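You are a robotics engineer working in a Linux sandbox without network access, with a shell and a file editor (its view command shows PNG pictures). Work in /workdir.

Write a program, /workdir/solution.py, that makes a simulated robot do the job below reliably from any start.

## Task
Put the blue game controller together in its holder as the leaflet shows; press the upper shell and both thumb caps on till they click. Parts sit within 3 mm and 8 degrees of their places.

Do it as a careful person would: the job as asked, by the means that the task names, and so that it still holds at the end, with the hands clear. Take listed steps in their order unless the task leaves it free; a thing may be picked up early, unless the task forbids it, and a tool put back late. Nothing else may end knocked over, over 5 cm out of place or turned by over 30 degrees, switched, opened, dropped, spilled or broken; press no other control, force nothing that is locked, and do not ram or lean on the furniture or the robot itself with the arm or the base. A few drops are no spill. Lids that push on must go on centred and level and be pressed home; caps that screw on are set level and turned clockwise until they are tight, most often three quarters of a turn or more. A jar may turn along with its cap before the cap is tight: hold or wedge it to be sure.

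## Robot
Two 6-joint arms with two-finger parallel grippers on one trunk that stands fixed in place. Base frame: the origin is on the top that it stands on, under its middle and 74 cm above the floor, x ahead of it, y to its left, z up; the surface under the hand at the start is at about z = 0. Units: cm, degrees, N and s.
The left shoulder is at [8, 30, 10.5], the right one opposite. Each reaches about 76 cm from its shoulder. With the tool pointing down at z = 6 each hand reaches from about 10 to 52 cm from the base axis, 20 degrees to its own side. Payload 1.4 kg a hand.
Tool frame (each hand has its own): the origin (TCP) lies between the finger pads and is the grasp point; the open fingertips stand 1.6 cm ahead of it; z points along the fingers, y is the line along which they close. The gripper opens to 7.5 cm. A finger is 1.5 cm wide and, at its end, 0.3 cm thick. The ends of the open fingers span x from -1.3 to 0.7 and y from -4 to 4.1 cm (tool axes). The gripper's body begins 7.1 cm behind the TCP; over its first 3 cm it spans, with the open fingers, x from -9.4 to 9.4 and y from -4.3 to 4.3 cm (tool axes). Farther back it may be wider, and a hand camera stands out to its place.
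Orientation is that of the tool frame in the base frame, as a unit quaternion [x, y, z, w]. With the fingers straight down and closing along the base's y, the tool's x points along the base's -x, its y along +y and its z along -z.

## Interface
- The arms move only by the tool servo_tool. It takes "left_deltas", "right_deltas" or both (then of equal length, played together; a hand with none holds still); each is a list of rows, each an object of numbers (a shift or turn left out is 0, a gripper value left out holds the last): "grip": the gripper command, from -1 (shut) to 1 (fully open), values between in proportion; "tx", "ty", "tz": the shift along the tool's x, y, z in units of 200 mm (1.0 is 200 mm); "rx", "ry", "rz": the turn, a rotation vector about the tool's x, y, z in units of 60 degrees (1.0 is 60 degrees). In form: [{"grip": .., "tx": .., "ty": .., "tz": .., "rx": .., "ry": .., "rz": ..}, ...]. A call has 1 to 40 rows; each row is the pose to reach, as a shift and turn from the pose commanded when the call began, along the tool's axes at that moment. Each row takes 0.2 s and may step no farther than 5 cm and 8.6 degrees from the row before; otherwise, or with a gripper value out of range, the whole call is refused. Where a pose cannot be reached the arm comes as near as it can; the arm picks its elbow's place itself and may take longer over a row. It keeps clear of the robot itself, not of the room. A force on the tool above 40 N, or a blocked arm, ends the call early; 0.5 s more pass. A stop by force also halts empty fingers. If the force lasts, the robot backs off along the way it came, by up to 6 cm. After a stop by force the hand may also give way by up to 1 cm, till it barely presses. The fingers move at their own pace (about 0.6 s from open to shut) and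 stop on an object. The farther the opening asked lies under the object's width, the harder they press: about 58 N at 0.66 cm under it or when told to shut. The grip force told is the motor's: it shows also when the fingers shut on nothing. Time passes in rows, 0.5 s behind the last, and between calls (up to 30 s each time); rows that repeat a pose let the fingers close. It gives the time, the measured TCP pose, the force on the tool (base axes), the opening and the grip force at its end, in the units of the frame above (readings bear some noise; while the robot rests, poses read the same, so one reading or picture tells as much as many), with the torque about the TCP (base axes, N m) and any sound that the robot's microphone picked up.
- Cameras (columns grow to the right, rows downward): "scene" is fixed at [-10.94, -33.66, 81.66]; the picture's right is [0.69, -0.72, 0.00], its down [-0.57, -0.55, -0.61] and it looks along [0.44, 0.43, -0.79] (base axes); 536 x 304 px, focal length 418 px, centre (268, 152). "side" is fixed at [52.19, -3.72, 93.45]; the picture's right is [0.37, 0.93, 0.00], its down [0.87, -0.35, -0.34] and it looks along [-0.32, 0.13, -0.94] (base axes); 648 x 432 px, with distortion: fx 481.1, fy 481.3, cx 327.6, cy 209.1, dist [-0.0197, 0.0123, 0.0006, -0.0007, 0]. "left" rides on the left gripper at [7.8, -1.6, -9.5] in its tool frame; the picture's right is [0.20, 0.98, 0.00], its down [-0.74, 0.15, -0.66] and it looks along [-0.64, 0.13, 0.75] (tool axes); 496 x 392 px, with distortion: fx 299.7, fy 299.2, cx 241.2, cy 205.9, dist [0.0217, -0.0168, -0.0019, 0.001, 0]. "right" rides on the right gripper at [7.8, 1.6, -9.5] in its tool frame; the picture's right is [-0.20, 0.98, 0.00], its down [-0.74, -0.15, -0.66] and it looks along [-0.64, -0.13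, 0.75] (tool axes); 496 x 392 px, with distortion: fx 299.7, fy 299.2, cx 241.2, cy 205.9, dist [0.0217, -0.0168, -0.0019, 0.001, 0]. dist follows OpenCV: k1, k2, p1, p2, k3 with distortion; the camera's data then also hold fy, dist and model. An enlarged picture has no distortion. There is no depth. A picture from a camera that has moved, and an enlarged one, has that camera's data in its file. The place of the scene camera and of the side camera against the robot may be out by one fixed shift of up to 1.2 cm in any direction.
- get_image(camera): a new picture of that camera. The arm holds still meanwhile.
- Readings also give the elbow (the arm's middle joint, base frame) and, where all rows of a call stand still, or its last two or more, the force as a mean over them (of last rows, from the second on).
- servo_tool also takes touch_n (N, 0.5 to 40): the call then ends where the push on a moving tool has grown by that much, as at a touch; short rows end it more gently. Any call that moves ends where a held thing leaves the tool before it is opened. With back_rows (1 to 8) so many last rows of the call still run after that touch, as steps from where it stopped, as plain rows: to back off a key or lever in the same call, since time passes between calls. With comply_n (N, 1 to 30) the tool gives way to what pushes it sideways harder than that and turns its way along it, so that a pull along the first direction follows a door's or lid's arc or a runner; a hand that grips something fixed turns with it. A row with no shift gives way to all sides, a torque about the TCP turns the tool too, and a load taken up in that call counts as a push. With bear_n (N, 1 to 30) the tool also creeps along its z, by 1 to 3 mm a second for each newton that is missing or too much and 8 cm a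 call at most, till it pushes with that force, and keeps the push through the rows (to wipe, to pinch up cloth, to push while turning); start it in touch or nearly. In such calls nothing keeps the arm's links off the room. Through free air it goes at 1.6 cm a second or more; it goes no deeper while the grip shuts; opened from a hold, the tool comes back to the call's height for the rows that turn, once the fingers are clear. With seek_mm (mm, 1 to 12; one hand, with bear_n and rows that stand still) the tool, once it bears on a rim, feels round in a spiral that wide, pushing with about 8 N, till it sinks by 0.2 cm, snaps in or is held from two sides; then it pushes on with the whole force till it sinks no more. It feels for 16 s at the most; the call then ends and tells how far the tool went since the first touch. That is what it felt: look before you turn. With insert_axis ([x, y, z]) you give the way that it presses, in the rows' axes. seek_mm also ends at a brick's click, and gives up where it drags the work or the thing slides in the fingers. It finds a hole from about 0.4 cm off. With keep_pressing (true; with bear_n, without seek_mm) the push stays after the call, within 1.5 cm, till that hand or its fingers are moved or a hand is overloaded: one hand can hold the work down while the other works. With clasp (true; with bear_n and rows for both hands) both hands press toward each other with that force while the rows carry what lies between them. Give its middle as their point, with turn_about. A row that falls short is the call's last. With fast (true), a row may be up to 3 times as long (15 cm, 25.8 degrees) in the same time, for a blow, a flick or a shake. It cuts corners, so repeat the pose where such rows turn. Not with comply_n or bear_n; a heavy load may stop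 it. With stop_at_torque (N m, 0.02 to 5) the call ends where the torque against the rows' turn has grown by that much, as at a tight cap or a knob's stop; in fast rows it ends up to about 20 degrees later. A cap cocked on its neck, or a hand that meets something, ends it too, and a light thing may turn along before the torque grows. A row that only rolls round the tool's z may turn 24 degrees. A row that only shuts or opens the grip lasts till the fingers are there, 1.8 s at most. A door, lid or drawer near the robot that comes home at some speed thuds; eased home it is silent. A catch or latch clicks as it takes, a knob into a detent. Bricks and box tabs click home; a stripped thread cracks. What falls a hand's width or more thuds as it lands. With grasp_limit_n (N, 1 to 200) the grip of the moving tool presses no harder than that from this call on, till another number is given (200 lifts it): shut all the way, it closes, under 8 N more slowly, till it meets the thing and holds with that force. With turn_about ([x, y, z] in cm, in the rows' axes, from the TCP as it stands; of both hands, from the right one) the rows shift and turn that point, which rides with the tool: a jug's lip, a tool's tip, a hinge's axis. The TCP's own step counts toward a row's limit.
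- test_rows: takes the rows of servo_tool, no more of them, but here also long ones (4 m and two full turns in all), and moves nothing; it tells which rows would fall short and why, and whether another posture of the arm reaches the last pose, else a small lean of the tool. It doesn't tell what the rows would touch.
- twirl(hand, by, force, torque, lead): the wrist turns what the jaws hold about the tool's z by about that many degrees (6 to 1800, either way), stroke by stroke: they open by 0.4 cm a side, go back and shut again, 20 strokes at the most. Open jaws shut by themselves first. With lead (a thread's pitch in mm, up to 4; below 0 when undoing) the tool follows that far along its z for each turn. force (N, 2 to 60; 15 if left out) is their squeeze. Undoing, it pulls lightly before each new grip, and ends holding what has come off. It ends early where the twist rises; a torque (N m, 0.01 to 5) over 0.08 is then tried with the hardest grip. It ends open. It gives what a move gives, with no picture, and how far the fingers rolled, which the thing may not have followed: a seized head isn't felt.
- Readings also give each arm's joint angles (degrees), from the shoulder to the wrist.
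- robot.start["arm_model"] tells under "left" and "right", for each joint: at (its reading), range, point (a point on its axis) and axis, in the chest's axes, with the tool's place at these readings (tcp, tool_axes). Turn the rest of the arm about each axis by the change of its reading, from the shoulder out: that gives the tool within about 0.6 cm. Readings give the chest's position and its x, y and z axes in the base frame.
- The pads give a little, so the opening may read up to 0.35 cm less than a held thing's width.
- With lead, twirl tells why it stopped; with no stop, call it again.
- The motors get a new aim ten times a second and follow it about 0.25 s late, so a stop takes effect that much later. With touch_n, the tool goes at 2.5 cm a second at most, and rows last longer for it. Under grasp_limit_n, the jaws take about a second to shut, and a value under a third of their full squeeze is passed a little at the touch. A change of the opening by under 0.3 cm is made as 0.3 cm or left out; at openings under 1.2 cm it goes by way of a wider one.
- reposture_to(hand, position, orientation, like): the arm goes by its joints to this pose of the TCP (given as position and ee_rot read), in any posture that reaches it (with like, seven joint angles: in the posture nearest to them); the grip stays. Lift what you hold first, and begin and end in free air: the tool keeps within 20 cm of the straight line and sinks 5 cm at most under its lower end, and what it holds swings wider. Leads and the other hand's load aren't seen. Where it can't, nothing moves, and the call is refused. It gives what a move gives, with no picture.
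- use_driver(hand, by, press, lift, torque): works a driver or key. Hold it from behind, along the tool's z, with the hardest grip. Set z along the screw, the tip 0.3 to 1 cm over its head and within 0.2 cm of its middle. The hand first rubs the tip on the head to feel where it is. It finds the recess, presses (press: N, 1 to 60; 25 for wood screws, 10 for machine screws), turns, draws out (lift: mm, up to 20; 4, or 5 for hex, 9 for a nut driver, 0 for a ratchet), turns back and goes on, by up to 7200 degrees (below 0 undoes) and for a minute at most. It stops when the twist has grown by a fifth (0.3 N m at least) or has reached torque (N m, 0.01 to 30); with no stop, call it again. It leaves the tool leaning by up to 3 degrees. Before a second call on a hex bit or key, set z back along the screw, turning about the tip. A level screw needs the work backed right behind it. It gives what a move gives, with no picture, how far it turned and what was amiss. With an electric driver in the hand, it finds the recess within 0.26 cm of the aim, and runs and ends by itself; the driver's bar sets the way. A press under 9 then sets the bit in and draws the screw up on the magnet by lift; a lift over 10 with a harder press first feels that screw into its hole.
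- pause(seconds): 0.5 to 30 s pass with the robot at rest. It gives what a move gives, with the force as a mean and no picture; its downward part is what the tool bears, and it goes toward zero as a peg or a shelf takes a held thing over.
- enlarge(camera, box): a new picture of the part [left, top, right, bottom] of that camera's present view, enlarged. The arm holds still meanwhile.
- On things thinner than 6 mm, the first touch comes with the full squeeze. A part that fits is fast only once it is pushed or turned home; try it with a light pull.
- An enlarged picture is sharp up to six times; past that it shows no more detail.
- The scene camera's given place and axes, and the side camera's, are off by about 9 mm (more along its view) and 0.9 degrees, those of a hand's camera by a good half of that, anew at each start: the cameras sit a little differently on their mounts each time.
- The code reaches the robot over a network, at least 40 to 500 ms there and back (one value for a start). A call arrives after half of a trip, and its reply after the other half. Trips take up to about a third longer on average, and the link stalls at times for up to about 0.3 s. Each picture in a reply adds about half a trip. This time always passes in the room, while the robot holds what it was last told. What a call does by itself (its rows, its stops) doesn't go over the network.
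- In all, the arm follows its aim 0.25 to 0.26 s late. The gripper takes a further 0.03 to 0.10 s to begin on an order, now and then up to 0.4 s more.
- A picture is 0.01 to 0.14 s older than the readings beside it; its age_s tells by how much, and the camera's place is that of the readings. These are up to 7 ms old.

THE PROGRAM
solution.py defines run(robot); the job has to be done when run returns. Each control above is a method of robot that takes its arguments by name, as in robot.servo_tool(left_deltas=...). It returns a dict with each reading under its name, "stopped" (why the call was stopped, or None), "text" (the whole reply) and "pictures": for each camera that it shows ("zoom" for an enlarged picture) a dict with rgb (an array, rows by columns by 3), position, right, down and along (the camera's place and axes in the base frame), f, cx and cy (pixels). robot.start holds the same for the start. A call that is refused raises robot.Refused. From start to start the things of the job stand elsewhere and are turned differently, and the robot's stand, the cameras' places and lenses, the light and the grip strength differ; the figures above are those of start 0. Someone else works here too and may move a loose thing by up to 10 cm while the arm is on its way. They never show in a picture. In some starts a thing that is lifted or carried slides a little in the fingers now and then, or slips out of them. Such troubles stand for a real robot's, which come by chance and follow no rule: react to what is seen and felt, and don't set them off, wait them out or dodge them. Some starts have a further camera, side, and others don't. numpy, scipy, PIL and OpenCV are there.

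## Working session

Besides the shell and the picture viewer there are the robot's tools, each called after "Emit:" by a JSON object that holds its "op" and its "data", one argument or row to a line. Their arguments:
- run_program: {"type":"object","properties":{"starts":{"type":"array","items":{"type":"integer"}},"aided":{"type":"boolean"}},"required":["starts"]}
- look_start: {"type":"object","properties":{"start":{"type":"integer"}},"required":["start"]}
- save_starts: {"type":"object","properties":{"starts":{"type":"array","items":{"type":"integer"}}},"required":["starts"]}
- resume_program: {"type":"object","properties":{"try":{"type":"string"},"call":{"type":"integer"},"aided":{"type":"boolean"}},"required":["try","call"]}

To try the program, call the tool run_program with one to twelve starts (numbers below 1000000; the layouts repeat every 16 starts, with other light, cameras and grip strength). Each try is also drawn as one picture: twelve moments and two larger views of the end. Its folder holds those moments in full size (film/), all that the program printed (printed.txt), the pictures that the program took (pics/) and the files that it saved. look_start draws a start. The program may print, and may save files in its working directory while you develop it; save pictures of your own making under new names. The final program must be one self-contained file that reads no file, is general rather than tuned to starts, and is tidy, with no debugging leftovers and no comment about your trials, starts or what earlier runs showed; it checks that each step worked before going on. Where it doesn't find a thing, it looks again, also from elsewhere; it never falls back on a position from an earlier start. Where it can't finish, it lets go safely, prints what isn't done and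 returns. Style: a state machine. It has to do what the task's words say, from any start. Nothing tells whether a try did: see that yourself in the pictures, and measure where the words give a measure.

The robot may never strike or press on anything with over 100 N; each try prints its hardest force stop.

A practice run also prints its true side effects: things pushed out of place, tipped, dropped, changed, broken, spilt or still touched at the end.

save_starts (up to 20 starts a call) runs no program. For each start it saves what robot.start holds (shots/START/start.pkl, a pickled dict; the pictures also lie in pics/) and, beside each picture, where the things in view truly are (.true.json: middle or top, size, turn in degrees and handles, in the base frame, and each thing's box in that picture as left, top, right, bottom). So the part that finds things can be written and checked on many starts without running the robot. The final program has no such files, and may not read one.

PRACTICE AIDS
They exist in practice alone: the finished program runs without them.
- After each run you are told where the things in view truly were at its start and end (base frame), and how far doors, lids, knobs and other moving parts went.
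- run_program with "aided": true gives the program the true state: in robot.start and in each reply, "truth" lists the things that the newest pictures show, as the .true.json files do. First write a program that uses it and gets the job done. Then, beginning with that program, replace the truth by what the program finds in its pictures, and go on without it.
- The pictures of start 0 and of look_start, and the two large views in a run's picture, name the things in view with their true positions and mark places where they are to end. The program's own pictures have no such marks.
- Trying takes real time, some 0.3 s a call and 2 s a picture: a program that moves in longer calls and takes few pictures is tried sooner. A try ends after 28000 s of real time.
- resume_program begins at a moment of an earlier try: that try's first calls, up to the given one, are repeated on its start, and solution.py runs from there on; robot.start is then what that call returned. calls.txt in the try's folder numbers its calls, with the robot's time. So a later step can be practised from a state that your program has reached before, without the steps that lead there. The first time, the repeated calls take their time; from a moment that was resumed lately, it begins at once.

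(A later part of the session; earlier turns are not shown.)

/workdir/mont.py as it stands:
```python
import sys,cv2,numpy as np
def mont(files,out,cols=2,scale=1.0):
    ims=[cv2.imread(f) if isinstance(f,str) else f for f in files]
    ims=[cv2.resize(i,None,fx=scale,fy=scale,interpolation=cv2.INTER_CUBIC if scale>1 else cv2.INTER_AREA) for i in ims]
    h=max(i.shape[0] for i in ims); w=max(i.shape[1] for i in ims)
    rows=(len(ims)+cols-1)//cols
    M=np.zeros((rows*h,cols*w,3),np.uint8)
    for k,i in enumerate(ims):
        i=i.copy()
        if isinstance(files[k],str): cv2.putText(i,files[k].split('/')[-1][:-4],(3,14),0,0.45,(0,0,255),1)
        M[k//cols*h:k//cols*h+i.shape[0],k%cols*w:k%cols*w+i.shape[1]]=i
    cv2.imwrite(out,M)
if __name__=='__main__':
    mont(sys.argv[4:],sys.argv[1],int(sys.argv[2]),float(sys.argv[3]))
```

```bash
cd /workdir; for s in 140 147 149; do echo "=== $s"; grep -E "DROP|PRINT|  move " runs/057_start$s/log.txt | grep -v "head pan" | cut -c1-190 | tail -28; ls runs/057_start$s/post*; done
```

```text
=== 140
[280 669s] PRINT battery: slipped out of the fingers
[283 678s]   move left battery cost -0.4 (90, 4.8, [0.0, 0.0]) open 6.4 tool yaw -61 tilt 0 from [35.86 33.56  0.  ] tilt 0 spot None  AT
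[287 688s]   move left battery cost -1.9 (90, 4.8, [0.0, 0.0]) open 6.4 tool yaw -61 tilt 0 from [36.01 33.56  0.  ] tilt 0 spot None  AT
[320 744s]   move left board cost 0.7 (90, 2.4, [0.0, -0.8]) open 4.0 tool yaw -1 tilt 15 from [20.57 24.99  0.  ] tilt 0 spot (array([20. ,  7.5]), 180, 0)  
[324 760s]   move left board cost -1.8 (90, 2.4, [0.0, -0.8]) open 4.0 tool yaw -2 tilt 15 from [20.21 24.64  0.  ] tilt 0 spot (array([20. ,  7.5]), 180, 0)  AT
[344 788s]   move left board cost -0.8 (90, 2.4, [0.0, -0.8]) open 4.0 tool yaw -90 tilt 0 from [20.05  7.46  0.  ] tilt 0 spot None  AT
[348 801s]   move left board cost -2.3 (90, 2.4, [0.0, -0.8]) open 4.0 tool yaw -90 tilt 0 from [20.1   7.43  0.  ] tilt 0 spot None  AT
[382 875s]   move right key row cost 0.2 (0, 0.84, [0.0, 0.0]) open 2.4 tool yaw 7 tilt 0 from [ 22.16 -13.26   0.  ] tilt 0 spot (array([20.,  0.]), 30, 0)  
[388 887s]   move right key row cost -2.3 (0, 0.84, [0.0, 0.0]) open 2.4 tool yaw 4 tilt 0 from [ 22.03 -13.02  -0.  ] tilt 0 spot (array([20.,  0.]), 30, 0)  AT
[391 889s] PRINT key row: the key row has gone from under the hand
[402 901s]   move right key row cost 0.2 (90, 4.39, [0.0, 0.0]) open 6.0 tool yaw 97 tilt 0 from [ 16.03 -16.14   0.  ] tilt 0 spot (array([20.,  0.]), 0, 0)  
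[406 910s]   move right key row cost -3.8 (90, 4.39, [0.0, 0.0]) open 6.0 tool yaw 96 tilt 0 from [ 15.44 -16.31  -0.  ] tilt 0 spot (array([20.,  0.]), 0, 0)  AT
[418 921s]   DROP key row at [18.44 -6.42  7.14] holder frame [ 17.76 -18.08   7.14]
[420 924s] PRINT key row: the held thing left the tool
[427 928s] PRINT key row: slipped out of the fingers
[430 954s]   move right key row cost 2.3 (0, np.float64(5.01), [0.6, 0.0]) open 6.6 tool yaw 88 tilt 43 from [18.74 -7.2   0.55] tilt 94 spot (array([17.77, -0.16]), -120, 21)  
[434 980s]   move right key row cost -0.2 (0, np.float64(5.02), [0.6, 0.0]) open 6.6 tool yaw 90 tilt 43 from [18.63 -7.36  0.52] tilt 93 spot (array([17.75, -0.14]), -121, 20)  AT
[455 1003s]   move left key row cost 0.3 (90, 4.39, [0.0, 0.0]) open 6.0 tool yaw -31 tilt 0 from [17.54  0.05  0.  ] tilt 0 spot None  
[461 1014s]   move left key row cost 0.6 (90, 4.39, [0.0, 0.0]) open 6.0 tool yaw -27 tilt 0 from [16.71 -0.38  0.  ] tilt 0 spot None  AT
[524 1129s]   move left cross key cost 0.7 (45, 2.12, [0.0, 0.0]) open 3.7 tool yaw -20 tilt 15 from [45.65  5.33  0.  ] tilt 0 spot (array([25. ,  7.5]), -120, 0)  
[528 1136s]   move left cross key cost 2.0 (45, 2.12, [0.0, 0.0]) open 3.7 tool yaw -20 tilt 15 from [45.56  5.11 -0.  ] tilt 0 spot (array([25. ,  7.5]), -120, 0)  AT
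[543 1149s]   DROP cross key at [36.62  5.77  7.04] holder frame [5.69 0.18 7.04]
[545 1150s] PRINT cross key: the held thing left the tool
[552 1155s] PRINT cross key: slipped out of the fingers
[659 2480s]   move right upper shell cost 0.4 (0, 5.59, [0.0, 1.8]) open 7.2 tool yaw 89 tilt 0 from [40.3  -9.88  0.  ] tilt 0 spot (array([17.45, -0.08]), -30, 0)  
[665 2490s]   move right upper shell cost -2.2 (0, 5.59, [0.0, 1.8]) open 7.2 tool yaw 86 tilt 0 from [ 40.64 -10.11   0.  ] tilt 0 spot (array([17.45, -0.08]), -30, 0)  AT
[801 3322s] PRINT cross key: not found
[913 3887s] PRINT cross key: not found
runs/057_start140/post0086.jpg
runs/057_start140/post0165.jpg
runs/057_start140/post0279.jpg
runs/057_start140/post0397.jpg
runs/057_start140/post0426.jpg
runs/057_start140/post0551.jpg
runs/057_start140/post0807.jpg
=== 147
[343 1415s]   move right battery cost 2.3 (0, np.float64(4.81), [-0.0, 0.0]) open 6.4 tool yaw 85 tilt 43 from [24.66  7.38  1.08] tilt 178 spot (array([20.24, -2.91]), -149, 109)  AT
[365 1441s]   move left battery cost 2.1 (0, np.float64(4.81), [0.0, 0.0]) open 6.4 tool yaw -60 tilt 43 from [20.41 -2.41  1.76] tilt 109 spot (array([20.15,  7.76]), -30, 36)  
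[371 1470s]   move left battery cost 2.0 (0, np.float64(4.81), [-0.0, 0.0]) open 6.4 tool yaw -67 tilt 43 from [20.53 -1.63  1.07] tilt 178 spot (array([20.24,  7.91]), 150, 109)  AT
[392 1493s]   move right battery cost 2.6 (0, np.float64(4.8), [0.0, 0.0]) open 6.4 tool yaw 60 tilt 43 from [20.17  7.32  1.76] tilt 109 spot (array([20.15, -2.76]), 30, 36)  
[398 1516s]   move left battery cost 1.9 (0, np.float64(4.8), [-0.0, 0.0]) open 6.4 tool yaw 58 tilt 30 from [19.89  7.21  1.51] tilt 85 spot (array([15. ,  2.6]), 0, 12)  
[404 1542s]   move right battery cost 2.3 (0, np.float64(4.9), [0.0, 0.0]) open 6.5 tool yaw 60 tilt 43 from [20.39  7.84  2.37] tilt 89 spot (array([20.07, -2.62]), -152, 16)  
[410 1567s]   move left battery cost 1.9 (0, np.float64(4.8), [-0.0, 0.0]) open 6.4 tool yaw 58 tilt 30 from [19.88  7.08  1.51] tilt 86 spot (array([15.  ,  2.61]), 0, 13)  
[416 1588s]   move right battery cost 2.5 (0, np.float64(4.93), [0.0, 0.0]) open 6.5 tool yaw 59 tilt 43 from [20.34  7.88  2.38] tilt 91 spot (array([20.08, -2.63]), -153, 18)  
[422 1614s]   move left battery cost 2.0 (0, np.float64(4.81), [-0.0, 0.0]) open 6.4 tool yaw 58 tilt 30 from [19.84  7.05  1.51] tilt 85 spot (array([17.5 ,  0.11]), 0, 12)  
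[428 1638s]   move right battery cost 2.3 (0, np.float64(4.9), [0.0, 0.0]) open 6.5 tool yaw 60 tilt 43 from [20.38  7.9   2.38] tilt 91 spot (array([20.08, -2.63]), -152, 18)  
[434 1665s]   move left battery cost 1.9 (0, np.float64(4.8), [-0.0, 0.0]) open 6.4 tool yaw 58 tilt 30 from [19.84  7.06  1.51] tilt 86 spot (array([17.5 ,  0.11]), 0, 13)  
[440 1692s]   move right battery cost 2.2 (0, np.float64(4.88), [0.0, 0.0]) open 6.5 tool yaw 60 tilt 43 from [20.43  7.91  2.42] tilt 91 spot (array([20.08, -2.64]), -152, 18)  
[446 1718s]   move left battery cost 2.0 (0, np.float64(4.8), [-0.0, 0.0]) open 6.4 tool yaw 58 tilt 30 from [19.87  7.05  1.51] tilt 86 spot (array([17.5 ,  0.11]), 0, 13)  
[452 1749s]   move right battery cost 2.4 (0, np.float64(4.88), [0.0, 0.0]) open 6.5 tool yaw 60 tilt 43 from [20.36  7.88  2.41] tilt 91 spot (array([20.08, -2.63]), -152, 18)  
[458 1765s]   move right battery cost -5.1 (0, np.float64(4.81), [0.0, 0.0]) open 6.4 tool yaw 59 tilt 43 from [20.33  7.9   1.56] tilt 92 spot (array([20.08, -2.64]), -150, 19)  AT
[483 1786s]   move left battery cost 0.0 (90, 4.8, [0.0, 0.0]) open 6.4 tool yaw -60 tilt 0 from [20.08 -2.25  0.  ] tilt 0 spot None  
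[489 1797s]   move left battery cost -2.5 (90, 4.8, [0.0, 0.0]) open 6.4 tool yaw -59 tilt 0 from [20.51 -1.51  0.87] tilt 0 spot None  AT
[524 1840s]   move left board cost 1.1 (90, 2.4, [0.0, -0.8]) open 4.0 tool yaw -80 tilt 0 from [37.37 38.65  0.  ] tilt 0 spot None  
[528 1851s]   move left board cost -1.3 (90, 2.4, [0.0, -0.8]) open 4.0 tool yaw -81 tilt 0 from [37.95 38.69 -0.  ] tilt 0 spot None  AT
[562 1905s]   move left key row cost 0.2 (90, 4.39, [0.0, 0.0]) open 6.0 tool yaw -25 tilt 0 from [27.86 29.55  0.  ] tilt 0 spot None  
[566 1913s]   move left key row cost -2.2 (90, 4.39, [0.0, 0.0]) open 6.0 tool yaw -30 tilt 0 from [27.95 29.36 -0.  ] tilt 0 spot None  AT
[581 1923s]   DROP key row at [30.55 27.98  7.24] holder frame [-5.99 -5.94  7.24]
[583 1925s] PRINT key row: the held thing left the tool
[590 1928s] PRINT key row: slipped out of the fingers
[706 2938s]   move right upper shell cost 1.4 (180, 5.59, [0.0, 1.8]) open 7.2 tool yaw -30 tilt 15 from [36.42 -4.29  0.  ] tilt 0 spot (array([17.41,  2.5 ]), -90, 0)  
[712 2946s]   move right upper shell cost -1.9 (180, 5.59, [0.0, 1.8]) open 7.2 tool yaw -30 tilt 0 from [36.07 -4.82 -0.  ] tilt 0 spot (array([17.41,  2.5 ]), -90, 0)  AT
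[850 3618s] PRINT key row: not found
[973 4140s] PRINT key row: not found
runs/057_start147/post0123.jpg
runs/057_start147/post0290.jpg
runs/057_start147/post0589.jpg
runs/057_start147/post0856.jpg
=== 149
[647 1714s]   move left cross key cost 0.4 (90, 2.2, [0.0, 0.0]) open 3.8 tool yaw -94 tilt 4 from [31.79 13.65  0.66] tilt 4 spot (array([35. , 27.5]), -120, 0)  
[652 1762s]   move left cross key cost -2.1 (90, 2.2, [0.0, 0.0]) open 3.8 tool yaw -94 tilt 5 from [31.88 13.77  0.77] tilt 5 spot (array([25., 10.]), 180, 0)  AT
[700 1822s]   move left cross key cost 0.3 (90, 2.2, [0.0, 0.0]) open 3.8 tool yaw -90 tilt 0 from [25.01  9.87  0.  ] tilt 0 spot None  
[704 1828s]   move left cross key cost -2.2 (90, 2.2, [0.0, 0.0]) open 3.8 tool yaw -91 tilt 0 from [24.92  9.76 -0.  ] tilt 0 spot None  AT
[743 1889s]   move right upper shell cost 0.1 (180, 5.59, [0.0, 1.8]) open 7.2 tool yaw 73 tilt 0 from [32.48 -8.76  0.  ] tilt 0 spot (array([17.42, -5.04]), -60, 0)  
[749 1898s]   move right upper shell cost -2.4 (180, 5.59, [0.0, 1.8]) open 7.2 tool yaw 73 tilt 0 from [32.2  -8.92 -0.  ] tilt 0 spot (array([17.42, -5.04]), -60, 0)  AT
[764 1910s] PRINT upper shell: stopped in row 7 (right hand): the held thing left the tool; the commanded pose is now the measured one
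[771 1914s] PRINT upper shell: slipped out of the fingers
[774 1923s]   move left upper shell cost 1.3 (0, 5.59, [0.0, 1.8]) open 7.2 tool yaw -74 tilt 0 from [23.19 -5.77  0.  ] tilt 0 spot None  
[780 1931s]   move left upper shell cost -1.2 (0, 5.59, [0.0, 1.8]) open 7.2 tool yaw -74 tilt 0 from [23.19 -5.93 -0.  ] tilt 0 spot None  AT
[839 2063s]   move left left thumb cap cost 0.8 (90, 2.0, [0.0, 0.0]) open 3.6 tool yaw -60 tilt 15 from [47.1   5.39  0.  ] tilt 0 spot (array([25. ,  7.5]), 180, 0)  
[843 2070s]   move left left thumb cap cost -1.7 (90, 2.0, [0.0, 0.0]) open 3.6 tool yaw -60 tilt 15 from [47.23  5.26 -0.  ] tilt 0 spot (array([25. ,  7.5]), 180, 0)  AT
[856 2082s]   DROP left thumb cap at [43.46  6.09  6.77] holder frame [5.83 6.91 6.77]
[858 2084s] PRINT left thumb cap: the held thing left the tool
[865 2087s] PRINT left thumb cap: slipped out of the fingers
[920 2662s]   move left left thumb cap cost 29.5 (90, 2.0, [0.0, 0.0]) open 2.9 tool yaw 17 tilt 31 from [50.68  0.8   0.35] tilt 37 spot (array([25. ,  7.5]), 180, 0)  
[923 2671s] PRINT left thumb cap: the left thumb cap isn't where it was seen
[945 2774s]   move left left thumb cap cost 39.3 (90, 2.0, [0.0, 0.0]) open 2.9 tool yaw 17 tilt 31 from [50.73  0.78  0.35] tilt 37 spot (array([25. ,  7.5]), 180, 0)  
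[948 2786s] PRINT left thumb cap: the left thumb cap isn't where it was seen
[1037 3156s]   move left left thumb cap cost 116.7 (90, 2.0, [0.0, 0.0]) open 2.9 tool yaw 17 tilt 30 from [50.76  0.79  0.35] tilt 37 spot (array([25. ,  7.5]), 180, 0)  
[1040 3165s] PRINT left thumb cap: the left thumb cap isn't where it was seen
[1052 3208s] PRINT left thumb cap: not found
[1073 3290s]   move left left thumb cap cost 65.6 (90, 2.0, [0.0, 0.0]) open 3.6 tool yaw 16 tilt 31 from [50.74  0.76  0.35] tilt 37 spot (array([25. ,  7.5]), 180, 0)  
[1076 3300s] PRINT left thumb cap: the left thumb cap isn't where it was seen
[1092 3380s]   move left left thumb cap cost 73.5 (90, 2.0, [0.0, 0.0]) open 3.6 tool yaw 17 tilt 31 from [50.75  0.73  0.34] tilt 36 spot (array([25. ,  7.5]), 180, 0)  
[1095 3389s] PRINT left thumb cap: the left thumb cap isn't where it was seen
[1179 3692s]   move left left thumb cap cost 89.0 (90, 2.0, [0.0, 0.0]) open 3.6 tool yaw 16 tilt 31 from [50.74  0.73  0.35] tilt 36 spot (array([25. ,  7.5]), 180, 0)  
[1182 3700s] PRINT left thumb cap: the left thumb cap isn't where it was seen
runs/057_start149/post0066.jpg
runs/057_start149/post0218.jpg
runs/057_start149/post0373.jpg
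runs/057_start149/post0629.jpg
runs/057_start149/post0770.jpg
runs/057_start149/post0864.jpg
runs/057_start149/post0929.jpg
runs/057_start149/post0954.jpg
runs/057_start149/post1046.jpg
```

```bash
cd /workdir; python3 mont.py /tmp/m.png 1 0.75 runs/057_start140/post0551.jpg runs/057_start147/post0589.jpg runs/057_start149/post0929.jpg
```

```text
(no output)
```

View /tmp/m.png

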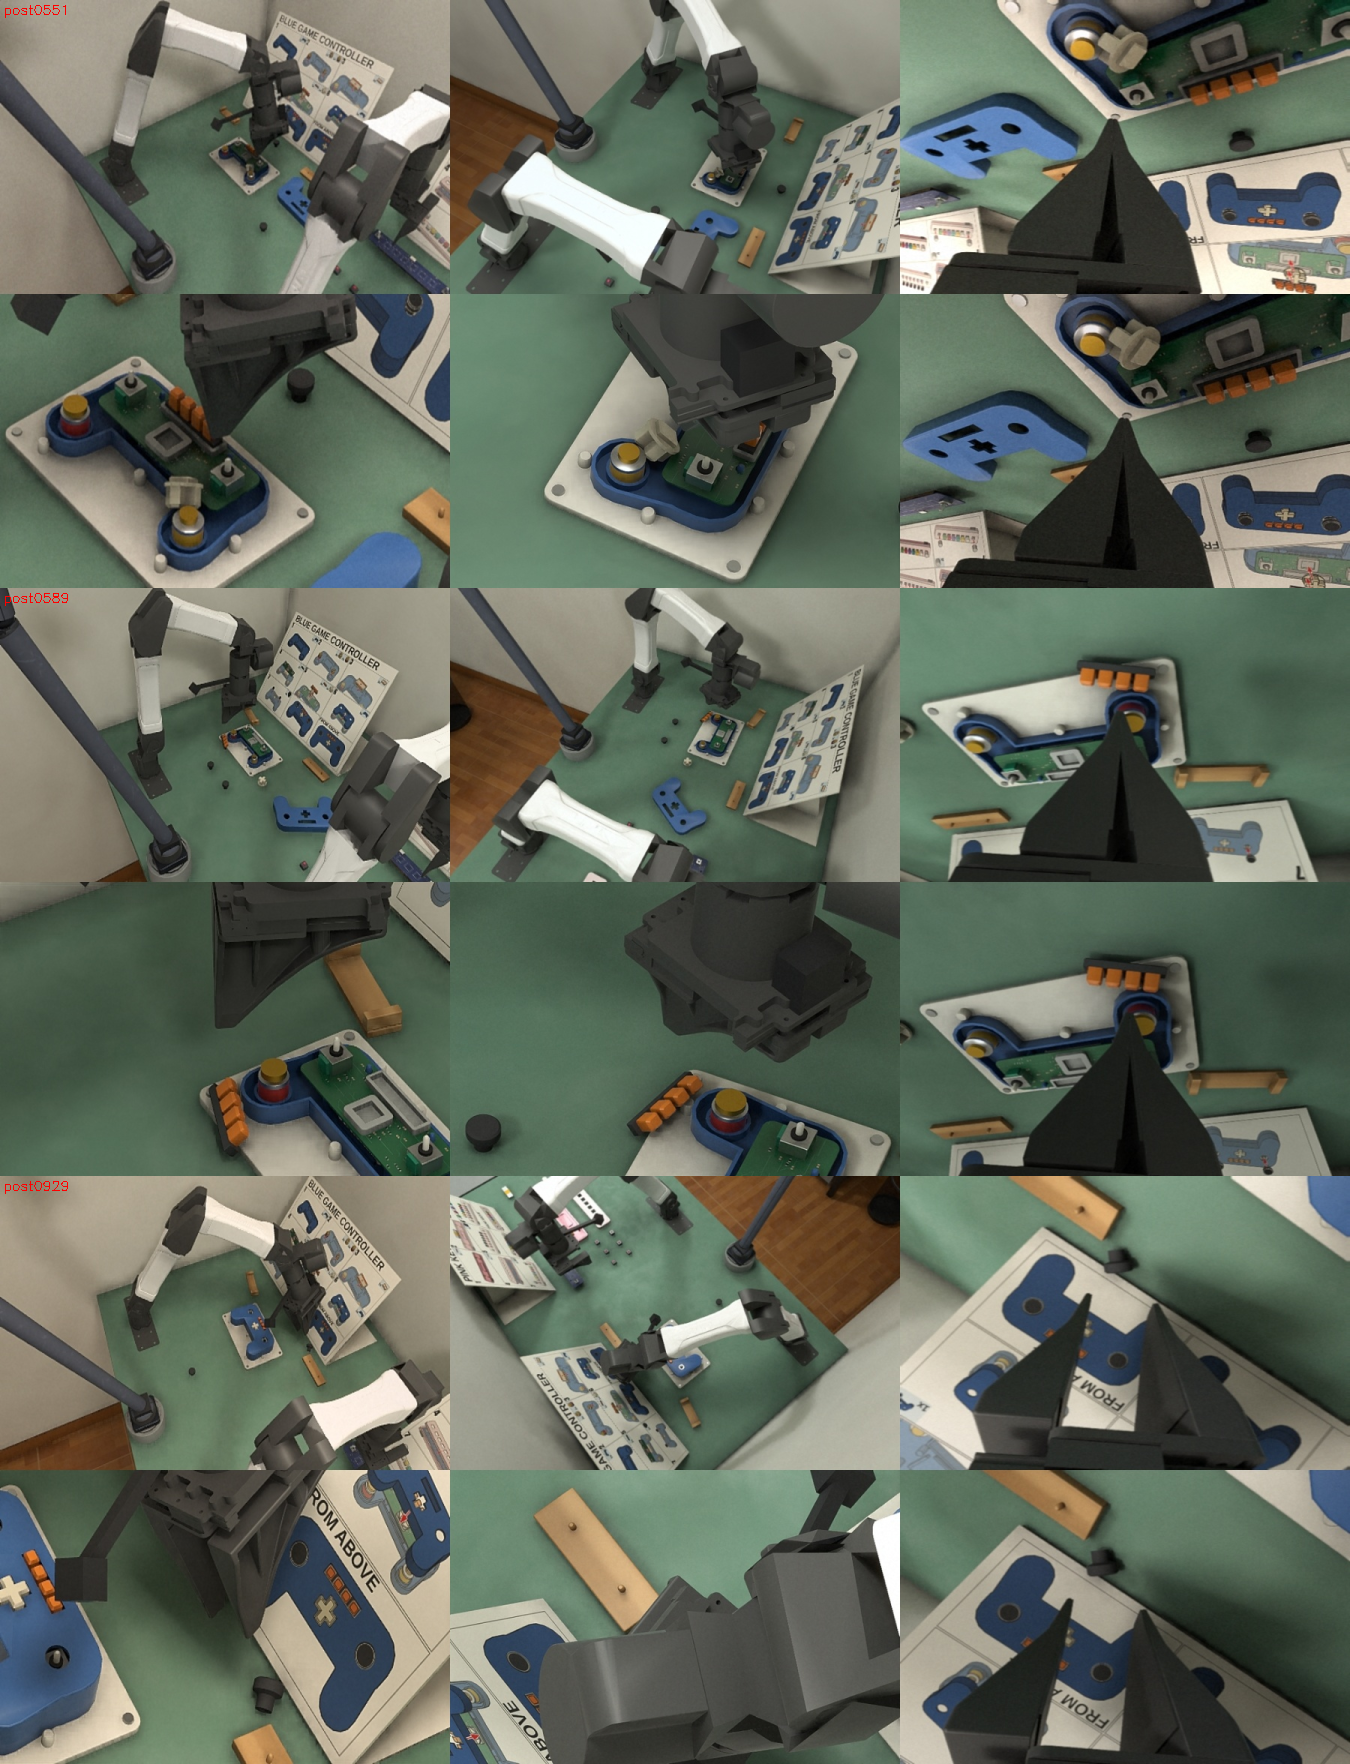

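```bash
cd /workdir; ./lgc 057_start149 900 950 170 | grep -v "head pan" | grep -E "0\.[4-9][0-9] n|==|PRINT|move " | head -30; ls runs/057_start149/f | grep -E "thumb" | awk -F_ '{print}' | sed -n 1,400p | grep -E "0\.[4-9][0-9]\.jpg" | tail -22 | tr '\n' ' '
```

```text
[901 2518s] #364 sight_holder assembly score 0.79 n 476 at [36.88 11.85 0.34] yaw -90.0 tilt 0.9 moved [-0.25 0.15 0.34 -0.04 -0.95 -0.11] 
[910 2602s] #373 sight_holder assembly score 0.77 n 583 at [36.28 11.67 0.08] yaw -89.5 tilt 1.0 moved [-0.01 -0.03 0.08 -0.66 -0.7 0.43] 
[911 2616s] #375 locate left thumb cap score 0.51 n 176 at [50.56 0.45 -0.1 ] yaw 139.6 tilt 65.8 moved [ 0.29 -0.05 -0.64 1.84 -1.25 -0.56] left
[912 2625s] #377 sight_holder assembly score 0.81 n 136 at [35.18 12.42 -0.65] yaw -89.6 tilt 0.7 moved [ 0.24 0.2 -0.65 -0.34 0.65 0.31] 
[915 2649s] #381 locate left thumb cap score 0.68 n 56 at [50.68 0.8 -0.17] yaw 156.8 tilt 37.1 moved [ 0.11 0.39 -0.54 5.9 5.04 -5.69] scene
[915 2649s] == plan left thumb cap (t 0)
[915 2649s] == review left thumb cap (t 0)
[920 2654s] #382 anchor_at_guides assembly score 0.79 n 309 at [36.07 12.05 0.05] yaw -90.4 tilt 0.8 moved [-0.47 0.15 0.05 0.43 0.72 -0.51] 
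[920 2657s] #383 examine lower shell score 0.75 n 508 at [36.55 11.92 0.56] yaw -89.7 tilt 0.8 moved [ 0.01 0.02 -0.04 0.42 0.64 0.2 ] 
[920 2657s] == next_part left thumb cap (t 0)
[920 2657s] == plan left thumb cap (t 0)
[920 2662s] move left left thumb cap cost 29.5 (90, 2.0, [0.0, 0.0]) open 2.9 tool yaw 17 tilt 31 from [50.68 0.8 0.35] tilt 37 spot (array([25. , 7.5]), 180, 0) 
[920 2662s] == approach left thumb cap (t 0)
[923 2671s] #384 locate left thumb cap score 0.44 n 121 at [50.74 0.44 0.73] yaw 143.5 tilt 67.3 moved [-0.24 -0.03 0.19 2.66 2.63 -8.96] left
[923 2671s] PRINT left thumb cap: the left thumb cap isn't where it was seen
[923 2671s] == recover left thumb cap (t 0)
[929 2675s] == plan left thumb cap (t 0)
[929 2675s] == search left thumb cap (t 0)
[933 2694s] #387 locate left thumb cap score 0.40 n 210 at [50.7 0.53 0.69] yaw 139.7 tilt 67.2 moved [-0.13 0.05 0.15 0.76 -0.41 -0.43] left
[936 2706s] #389 sight_holder assembly score 0.72 n 359 at [36.66 12.17 -0.06] yaw -89.8 tilt 1.8 moved [-0.07 -0.03 -0.06 1.21 1.3 0.06] 
[937 2713s] #391 locate left thumb cap score 0.56 n 100 at [50.61 0.3 0.38] yaw 139.0 tilt 67.8 moved [ 0.13 -0.15 -0.16 0.54 0.26 -1.35] left
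[940 2726s] #393 sight_holder assembly score 0.77 n 586 at [36.86 11.47 -0.08] yaw -89.4 tilt 2.6 moved [ 0.13 0.06 -0.08 -1.44 -2.18 0.49] 
[941 2738s] #395 locate left thumb cap score 0.51 n 178 at [50.58 0.45 -0.15] yaw 139.5 tilt 65.5 moved [ 0.32 -0.07 -0.7 2.08 -1.39 -0.68] left
[942 2747s] #397 sight_holder assembly score 0.80 n 144 at [36.64 12.05 -0.24] yaw -90.0 tilt 0.4 moved [ 0.1 0.15 -0.24 -0.06 0.38 -0.1 ] 
[945 2770s] #401 locate left thumb cap score 0.65 n 61 at [50.73 0.78 -0.06] yaw 157.0 tilt 36.7 moved [ 0.07 0.37 -0.44 6.1 4.65 -5.43] scene
[945 2770s] == plan left thumb cap (t 0)
[945 2774s] move left left thumb cap cost 39.3 (90, 2.0, [0.0, 0.0]) open 2.9 tool yaw 17 tilt 31 from [50.73 0.78 0.35] tilt 37 spot (array([25. , 7.5]), 180, 0) 
[945 2774s] == approach left thumb cap (t 0)
[948 2786s] #402 locate left thumb cap score 0.40 n 86 at [52.11 0.9 1.05] yaw -103.6 tilt 102.2 moved [ 0.26 -0.16 0.05 -2.13 -12.02 -3.19] left
[948 2786s] PRINT left thumb cap: the left thumb cap isn't where it was seen
402_locate_left_thumb_cap_0.40.jpg 417_locate_left_thumb_cap_0.44.jpg 432_locate_left_thumb_cap_0.43.jpg 433_locate_left_thumb_cap_0.43.jpg 453_locate_left_thumb_cap_0.54.jpg 459_locate_left_thumb_cap_0.46.jpg 467_locate_left_thumb_cap_0.67.jpg 482_locate_left_thumb_cap_0.57.jpg 486_locate_left_thumb_cap_0.52.jpg 492_locate_left_thumb_cap_0.66.jpg 498_locate_left_thumb_cap_0.41.jpg 502_locate_left_thumb_cap_0.57.jpg 506_locate_left_thumb_cap_0.51.jpg 512_locate_left_thumb_cap_0.66.jpg 513_locate_left_thumb_cap_0.45.jpg 517_locate_left_thumb_cap_0.46.jpg 529_locate_left_thumb_cap_0.43.jpg 544_locate_left_thumb_cap_0.42.jpg 545_locate_left_thumb_cap_0.41.jpg 566_locate_left_thumb_cap_0.52.jpg 572_locate_left_thumb_cap_0.48.jpg 579_locate_left_thumb_cap_0.69.jpg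 
```

```bash
cd /workdir; cat src/d_fit.py; cat dev/load.py
```

```text
# ---------------------------------------------------------------- fitting meshes to pictures

# Log colour to (brightness, red-green, yellow-blue); brightness counts less, for shadows.
OPPONENT = np.array([[0.25, 0.25, 0.25], [0.9, -0.9, 0.0], [0.5, 0.5, -1.0]], np.float32)


def opponent(rgb):
    return np.log(np.asarray(rgb, np.float32) + 12) @ OPPONENT.T


class View:
    """A picture without distortion, and the pose of its camera."""

    def __init__(self, picture, camera_pose=None):
        self.rgb = np.asarray(picture["rgb"], np.float32)
        self.height, self.width = self.rgb.shape[:2]
        self.f = float(picture["f"])
        self.centre = np.array([picture["cx"], picture["cy"]], float) - 0.5
        if picture.get("dist") is not None:
            K = np.array([[self.f, 0, self.centre[0]], [0, self.f, self.centre[1]], [0, 0, 1]])
            lens = K.copy()
            lens[1, 1] = picture.get("fy", self.f)
            maps = cv2.initUndistortRectifyMap(lens, np.asarray(picture["dist"], float), None, K,
                                               (self.width, self.height), cv2.CV_32FC1)
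            self.rgb = cv2.remap(self.rgb, *maps, cv2.INTER_LINEAR, borderMode=cv2.BORDER_REPLICATE)
        if camera_pose is None:
            axes = np.c_[picture["right"], picture["down"], picture["along"]]
            camera_pose = pose(picture["position"], Rotation.from_matrix(axes).as_matrix())
        self.pose = camera_pose

    def project(self, points):
        """Pixels and depths of points."""
        local = apply(inv(self.pose), points)
        depth = local[..., 2]
        return self.centre + self.f * local[..., :2] / np.maximum(depth, 0.5)[..., None], depth

    def on_plane(self, pixels, height=0.0):
        rays = np.c_[(np.atleast_2d(pixels) - self.centre) / self.f, np.ones(len(np.atleast_2d(pixels)))]
        rays = rays @ self.pose[:3, :3].T
        reach = (height - self.pose[2, 3]) / np.minimum(rays[:, 2], -1e-3)
        return self.pose[:3, 3] + rays * reach[:, None]

    def holds(self, pixels, margin=0.0):
        return ((pixels > margin) & (pixels < np.array([self.width, self.height]) - 1 - margin)).all(-1)

    def box(self, point, size):
        """The part of the picture that shows `size` cm around a point, enlarged six times at most."""
        pixel, depth = self.project(point)
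        whole = np.array([self.width, self.height], float)
        half = whole / 2 * np.clip(self.f * size / max(depth, 1.0) / whole.min(), 1 / 6, 1)
        middle = np.clip(pixel, half, whole - half)
        return np.clip(np.r_[middle - half, middle + half], 0, np.tile(whole, 2)).tolist()

    def sample(self, pixels):
        pixels = np.asarray(pixels, np.float32)
        return cv2.remap(self.rgb, pixels[..., 0], pixels[..., 1], cv2.INTER_LINEAR,
                         borderMode=cv2.BORDER_REPLICATE)


class Render:
    """Tells which face of some placed meshes a view shows at a pixel."""

    def __init__(self, view, placed):
        corners = np.vstack([apply(T, mesh.points)[mesh.faces] for mesh, T in placed])
        colours = np.vstack([mesh.colours for mesh, _ in placed])
        kinds = np.concatenate([mesh.kinds for mesh, _ in placed])
        normals = np.cross(corners[:, 1] - corners[:, 0], corners[:, 2] - corners[:, 0])
        normals /= np.linalg.norm(normals, axis=1)[:, None] + 1e-12
        pixels, depth = view.project(corners)
        corner = np.concatenate([pixels, np.ones(pixels.shape[:2] + (1,))], -1)
        keep = ((depth > 0.5).all(1) & (np.linalg.det(corner) < -0.02) & (pixels.max(1) > 0).all(1)
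                & (pixels.min(1) < (view.width, view.height)).all(1))
        self.low, self.high = pixels[keep].min(1), pixels[keep].max(1)
        self.weights = np.linalg.inv(corner[keep])
        self.planes = np.vstack([np.einsum("fij,fj->fi", self.weights, 1 / depth[keep]), np.zeros(3)])
        shade = 0.62 + 0.38 * np.maximum(normals[keep, 2:], 0)
        self.colours = np.vstack([colours[keep] * shade, TABLE])
        self.kinds = kinds[keep]

    def faces_at(self, pixels):
        """Index of the nearest face at each pixel (-1 is the table), and the colour that it has there."""
        x, y = pixels[:, :1].astype(np.float32), pixels[:, 1:].astype(np.float32)
        point, face = np.nonzero((x >= self.low[:, 0]) & (x <= self.high[:, 0])
                                 & (y >= self.low[:, 1]) & (y <= self.high[:, 1]))
        where = np.c_[pixels[point], np.ones(len(point))]
        inside = (np.einsum("ni,nij->nj", where, self.weights[face]) > -1e-6).all(1)
        in_hole = np.bincount(point[inside & (self.kinds[face] == MOUTH)], minlength=len(pixels)) > 1
        inside &= ~in_hole[point] | (self.kinds[face] == SOLID)
        order = np.argsort((where[inside] * self.planes[face[inside]]).sum(1))
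        found = np.full(len(pixels), -1)
        found[point[inside][order]] = face[inside][order]
        return found, self.colours[found] * np.where(in_hole, 0.45, 1.0)[:, None]

    def nearness(self, faces, pixels):
        return (np.c_[pixels, np.ones(len(pixels))] * self.planes[faces]).sum(1)


class Edges:
    """Points on the edges that a placed mesh should show in a view, with their colour steps."""

    def __init__(self, view, mesh, T, others=(), spacing=4.0):
        self.view = view
        ends, depth = view.project(apply(T, mesh.points)[mesh.lines])
        along = ends[:, 1] - ends[:, 0]
        length = np.linalg.norm(along, axis=1) * (depth > 0.5).all(1)
        spacing = max(spacing, np.minimum(length, 500).sum() / 5000)
        total = np.cumsum(np.minimum(length, 2000))
        marks = np.arange(spacing / 2, total[-1], spacing)
        line = np.searchsorted(total, marks)
        share = 1 - (total[line] - marks) / np.minimum(length[line], 2000)
        start, end = mesh.points[mesh.lines[line].T]
        points = start + share[:, None] * (end - start)
        pixels, depth = view.project(apply(T, points))
        normals = np.c_[along[line, 1], -along[line, 0]] / length[line, None]

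        render = Render(view, [(mesh, T), *others])
        (front, ahead), (back, behind) = (render.faces_at(pixels + side * normals) for side in (1.5, -1.5))
        nearest = np.maximum(render.nearness(front, pixels), render.nearness(back, pixels))
        steps = opponent(ahead) - opponent(behind)
        size = np.linalg.norm(steps, axis=1)
        keep = view.holds(pixels, 3) & (np.abs(nearest * depth - 1) * depth < 0.02) & (size > 0.1)
        self.points, self.pixels, self.normals = points[keep], pixels[keep], normals[keep]
        self.size, self.trust = size[keep], np.ones((keep.sum(), 3), np.float32)
        self.trust[np.linalg.norm(steps[keep, 1:], axis=1) > 0.12, 0] = 0.5
        steps = steps[keep] * self.trust
        self.steps = steps / np.linalg.norm(steps, axis=1)[:, None]

    def __len__(self):
        return len(self.points)

    def strength(self, slope, step):
        """0..1: how sharp some edges are, and how well their colour steps agree with the expected
        ones.  Both are indexed by point first.  Shadows may turn a step round, so each counts a little."""
        extra = (slice(None),) + (None,) * (step.ndim - 2)
        step = step * self.trust[extra]
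        agreement = (step * self.steps[extra]).sum(-1) / np.sqrt((step ** 2).sum(-1) + 1e-9)
        slope = (slope ** 2).sum(-1)
        return slope / (slope + (0.012 + 0.03 * self.size[extra]) ** 2) * (0.3 + 0.7 * np.maximum(agreement, 0))

    def search(self, reach):
        """Find the likeliest edges across each point: their offsets in pixels and strengths."""
        offsets = np.arange(-int(reach) - 4, int(reach) + 4.5, 0.5)
        across = self.pixels[:, None] + offsets[:, None] * self.normals[:, None]
        tangent = self.normals[:, None, ::-1] * (1, -1)
        colour = sum(self.view.sample(across + k * tangent) for k in (-1.5, 0, 1.5)) / 3
        slope = 2 * ndimage.gaussian_filter1d(colour, 1.6, axis=1, order=1)
        step = ndimage.gaussian_filter1d(opponent(colour), 3.2, axis=1, order=1)
        strength = self.strength((slope / (colour + 12)) @ OPPONENT.T, step)
        steepness = np.linalg.norm(slope, axis=2)
        before, here, after = steepness[:, :-2], steepness[:, 1:-1], steepness[:, 2:]
        peaks = strength[:, 1:-1] * ((here > before) & (here >= after))
        exact = offsets[1:-1] + 0.25 * (after - before) / np.maximum(2 * here - before - after, 1e-6)
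        best = np.argsort(-peaks, axis=1)[:, :4]
        self.offsets = np.take_along_axis(exact, best, 1)
        self.strengths = np.take_along_axis(peaks, best, 1)

    def match(self, T, spread):
        """Distance of each point, placed by T, to its likeliest edge, and the belief in it."""
        pixels, _ = self.view.project(apply(T, self.points))
        gaps = self.offsets - ((pixels - self.pixels) * self.normals).sum(1)[:, None]
        belief = self.strengths * np.exp(-0.5 * (gaps / spread) ** 2)
        best = belief.argmax(1)[:, None]
        return np.take_along_axis(gaps, best, 1)[:, 0], np.take_along_axis(belief, best, 1)[:, 0]

    def jacobian(self, T):
        """Pixels that each point moves across its edge for each unit of a step of T."""
        world = apply(T, self.points)
        pixels, depth = self.view.project(world)
        local = np.c_[self.view.f * self.normals, -((pixels - self.view.centre) * self.normals).sum(1)]
        shift = (local / depth[:, None]) @ self.view.pose[:3, :3].T
        return np.c_[shift, np.radians(np.cross(world - T[:3, 3], shift))]


class Fit:
    """The pose at which a mesh best explains the edges in some views.

    `slack` holds the standard deviations of the guess along the base's axes and about its own.
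    `score` is the share of the expected edges that were found, `likeness` the same with more weight
    on the bold ones, and `doubt` holds the deviations that remain.
    """

    def __init__(self, views, mesh, guess, slack, others=(), reach=8.0, start=None):
        axes = block_diag(np.eye(3), guess[:3, :3])
        prior = axes @ np.diag(1 / np.asarray(slack, float) ** 2) @ axes.T
        self.pose = guess if start is None else start
        self.score, self.likeness, self.count, self.doubt = 0.0, 0.0, 0, np.asarray(slack, float)
        for spreads in ((reach, reach, reach / 1.5, reach / 2), (reach / 2, reach / 3, 2, 1.5), (1.5, 1, 1)):
            edges = [e for e in (Edges(v, mesh, self.pose, others) for v in views) if len(e) > 5]
            if not edges:
                return
            for e in edges:
                e.search(1.5 * spreads[0])
            for spread in spreads:
                gap, belief = np.hstack([e.match(self.pose, spread) for e in edges])
                J = np.vstack([e.jacobian(self.pose) for e in edges])
                weighted = J.T * belief / (1.3 * spread) ** 2
                information = weighted @ J + prior
                pull = weighted @ gap + prior @ step_between(self.pose, guess)
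                self.pose = nudged(self.pose, np.linalg.solve(information, pull))
        belief = np.concatenate([e.match(self.pose, 1.2)[1] for e in edges])
        self.score, self.count = float(belief.mean()), len(belief)
        self.likeness = (self.score + np.average(belief, weights=np.concatenate([e.size for e in edges]) ** 2)) / 2
        self.doubt = np.sqrt(np.diag(np.linalg.inv(information)))


def sweep(view, mesh, guesses, radius, others=(), keep=1):
    """Slide the edges of each guessed pose over the picture, by up to `radius` cm.

    Gives the best (score, pose) pairs; the poses keep their heights.
    """
    depth = view.project(guesses[0][:3, 3])[1]
    cell = max(1.0, view.f / depth * np.ptp(mesh.points[:, :2], axis=0).max() / 70, view.f / depth * radius / 28)
    colours = opponent(cv2.GaussianBlur(view.rgb, (0, 0), 0.7 * cell))
    rows, columns = int(view.height / cell) + 1, int(view.width / cell) + 1
    shrink = np.float32([[cell, 0, 0], [0, cell, 0]])
    colours = cv2.warpAffine(colours, shrink, (columns, rows), flags=cv2.INTER_LINEAR | cv2.WARP_INVERSE_MAP)
    span = int(radius * view.f / depth / cell) + 1
    slopes = [np.pad(g, ((span + 1,) * 2, (span + 1,) * 2, (0, 0))) for g in np.gradient(colours, axis=(1, 0))]
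    windows = [np.lib.stride_tricks.sliding_window_view(g, (2 * span + 1,) * 2, (0, 1)) for g in slopes]
    results = []
    for guess in guesses:
        edges = Edges(view, mesh, guess, others, spacing=max(2.5, 2 * cell))
        if len(edges) < 8:
            continue
        x, y = np.round(edges.pixels / cell).astype(int).T + 1
        normals = edges.normals.astype(np.float32)[:, :, None, None, None]
        gradient = np.moveaxis(windows[0][y, x] * normals[:, 0] + windows[1][y, x] * normals[:, 1], 1, -1)
        scores = edges.strength(0.6 * gradient, gradient).mean(0)
        row, column = np.unravel_index(scores.argmax(), scores.shape)
        middle = apply(guess, edges.points.mean(0))
        shifted = view.project(middle)[0] + cell * np.array([column - span, row - span])
        shift = view.on_plane(shifted, middle[2])[0] - middle
        results.append((float(scores.max()), pose(shift) @ guess))
    return sorted(results, key=lambda r: -r[0])[:keep]


def close_fit(views, mesh, guess, slack, others=(), radius=0.3):
    """The best of a few fits that set out from a guess, and from the best place within a radius of it."""
    starts = [(2.0, guess), (5.0, guess)] + [(5.0, T) for _, T in sweep(views[0], mesh, [guess], radius, others)]
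    rough = max((Fit(views[:1], mesh, guess, slack, others, *start) for start in starts), key=lambda fit: fit.score)
    return Fit(views, mesh, guess, slack, others, 4.0 if views[1:] else 2.0, rough.pose)


def best_fit(view, mesh, guesses, radius, slack, others=(), tries=3):
    """The best fit from the likeliest of some guesses, each slid by up to a radius."""
    starts = [T for _, T in sweep(view, mesh, guesses, radius, others, tries)] or guesses[:1]
    return likest(close_fit([view], mesh, T, slack, others) for T in starts)


def likest(fits):
    return max(fits, key=lambda fit: fit.likeness)


def backdrop(view, mesh, T):
    """A placed mesh that looks the same in a view, but lies so far off that it hides nothing."""
    eye = view.pose[:3, 3]
    return mesh, pose(-eye, 2 * np.eye(3)) @ T


def reckoned(seen, eye, expected, slack, doubt):
    """The shift along the line of sight that best squares a point that was seen with its expected place.

    Only its size tells how far off a thing is, which leaves some `doubt`.  `slack` is that of the expected place.
    """
    sight = (seen - eye) / norm(seen - eye)
    weights = sight / np.square(slack)
    return pose(sight * (weights @ (expected - seen)) / (weights @ sight + 1 / doubt ** 2))


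import pickle,sys,time,json,os,glob
sys.path.insert(0,'/workdir'); sys.path.insert(0,'/workdir/dev')
for f in sorted(glob.glob('/workdir/src/[a-z]_*.py')): exec(compile(open(f).read(),f,'exec'))
from layouts import *
np.set_printoptions(precision=2,suppress=True,linewidth=200)
class FakeRobot:
    Refused=KeyError
    def __init__(s,st): s.start=pickle.load(open(f'/workdir/shots/{st}/start.pkl','rb'))
    def get_image(s,camera): return dict(s.start,text='')
    def enlarge(s,camera,box):
        v=View(s.start['pictures'][camera]); k=v.width/(box[2]-box[0])
        M=np.float32([[k,0,-k*box[0]+(k-1)/2],[0,k,-k*box[1]+(k-1)/2]])
        return {'text':'','pictures':{'zoom':dict(rgb=cv2.warpAffine(v.rgb,M,(v.width,v.height),flags=cv2.INTER_CUBIC),f=v.f*k,cx=k*(v.centre[0]+.5-box[0]),cy=k*(v.centre[1]+.5-box[1]))}}
def draw(view,placed,gamma=0.8,scale=1):
    im=np.clip(255*(np.maximum(view.rgb,0)/255)**gamma,0,255).astype('u1')[...,::-1].copy()
    if scale!=1: im=cv2.resize(im,None,fx=scale,fy=scale,interpolation=cv2.INTER_CUBIC)
    for k,(mesh,T) in enumerate(placed):
        e=Edges(view,mesh,T,placed[:k]+placed[k+1:],spacing=4)
        if len(e):
            e.search(3); g,b=e.match(T,1.2)
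            for p,bb in zip(e.pixels,b): cv2.circle(im,tuple(np.round((p+0.5)*scale-0.5).astype(int)),1 if scale>1.4 else 0,(0,255,0) if bb>0.4 else (0,0,255),-1)
    return im
def grid(ims,cols,path='/tmp/m.png'):
    h=max(i.shape[0] for i in ims); w=max(i.shape[1] for i in ims)
    ims=[np.pad(i,((0,h-i.shape[0]),(0,w-i.shape[1]),(0,0))) for i in ims]
    ims+=[ims[0]*0]*(-len(ims)%cols)
    cv2.imwrite(path,np.vstack([np.hstack(ims[i:i+cols]) for i in range(0,len(ims),cols)]))
def loadfit(p):
    d=pickle.load(open(p,'rb')); vs=[]
    for v in d['views']:
        V=View.__new__(View); V.rgb=cv2.imdecode(v['jpg'],1).astype(np.float32); V.height,V.width=V.rgb.shape[:2]; V.f,V.centre,V.pose=v['f'],v['centre'],v['pose']; vs.append(V)
    def M(x): m=Mesh(); vars(m).update(x); return m
    return vs,M(d['mesh']),d['guess'],d['slack'],[(M(m),T) for m,T in d['others']],d['pose']
```

```bash
cd /workdir; D=runs/057_start149/f; python3 mont.py /tmp/m.png 3 0.9 $D/375_*.jpg $D/381_*.jpg $D/384_*.jpg $D/387_*.jpg $D/391_*.jpg $D/402_*.jpg; sed -n '/^def cap_mesh/,/^$/p' src/c_models.py
```

```text
def cap_mesh():
    stem, head, crown = (circle(radius, corners=24) for radius in (0.58, 1.0, 0.88))
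    return Mesh().loft(BLACK, (stem, 0), (stem, 1.04), (head, 1.04), (head, 1.565, (50, 50, 52)),
                       (crown, 1.7, (56, 56, 58)))
```

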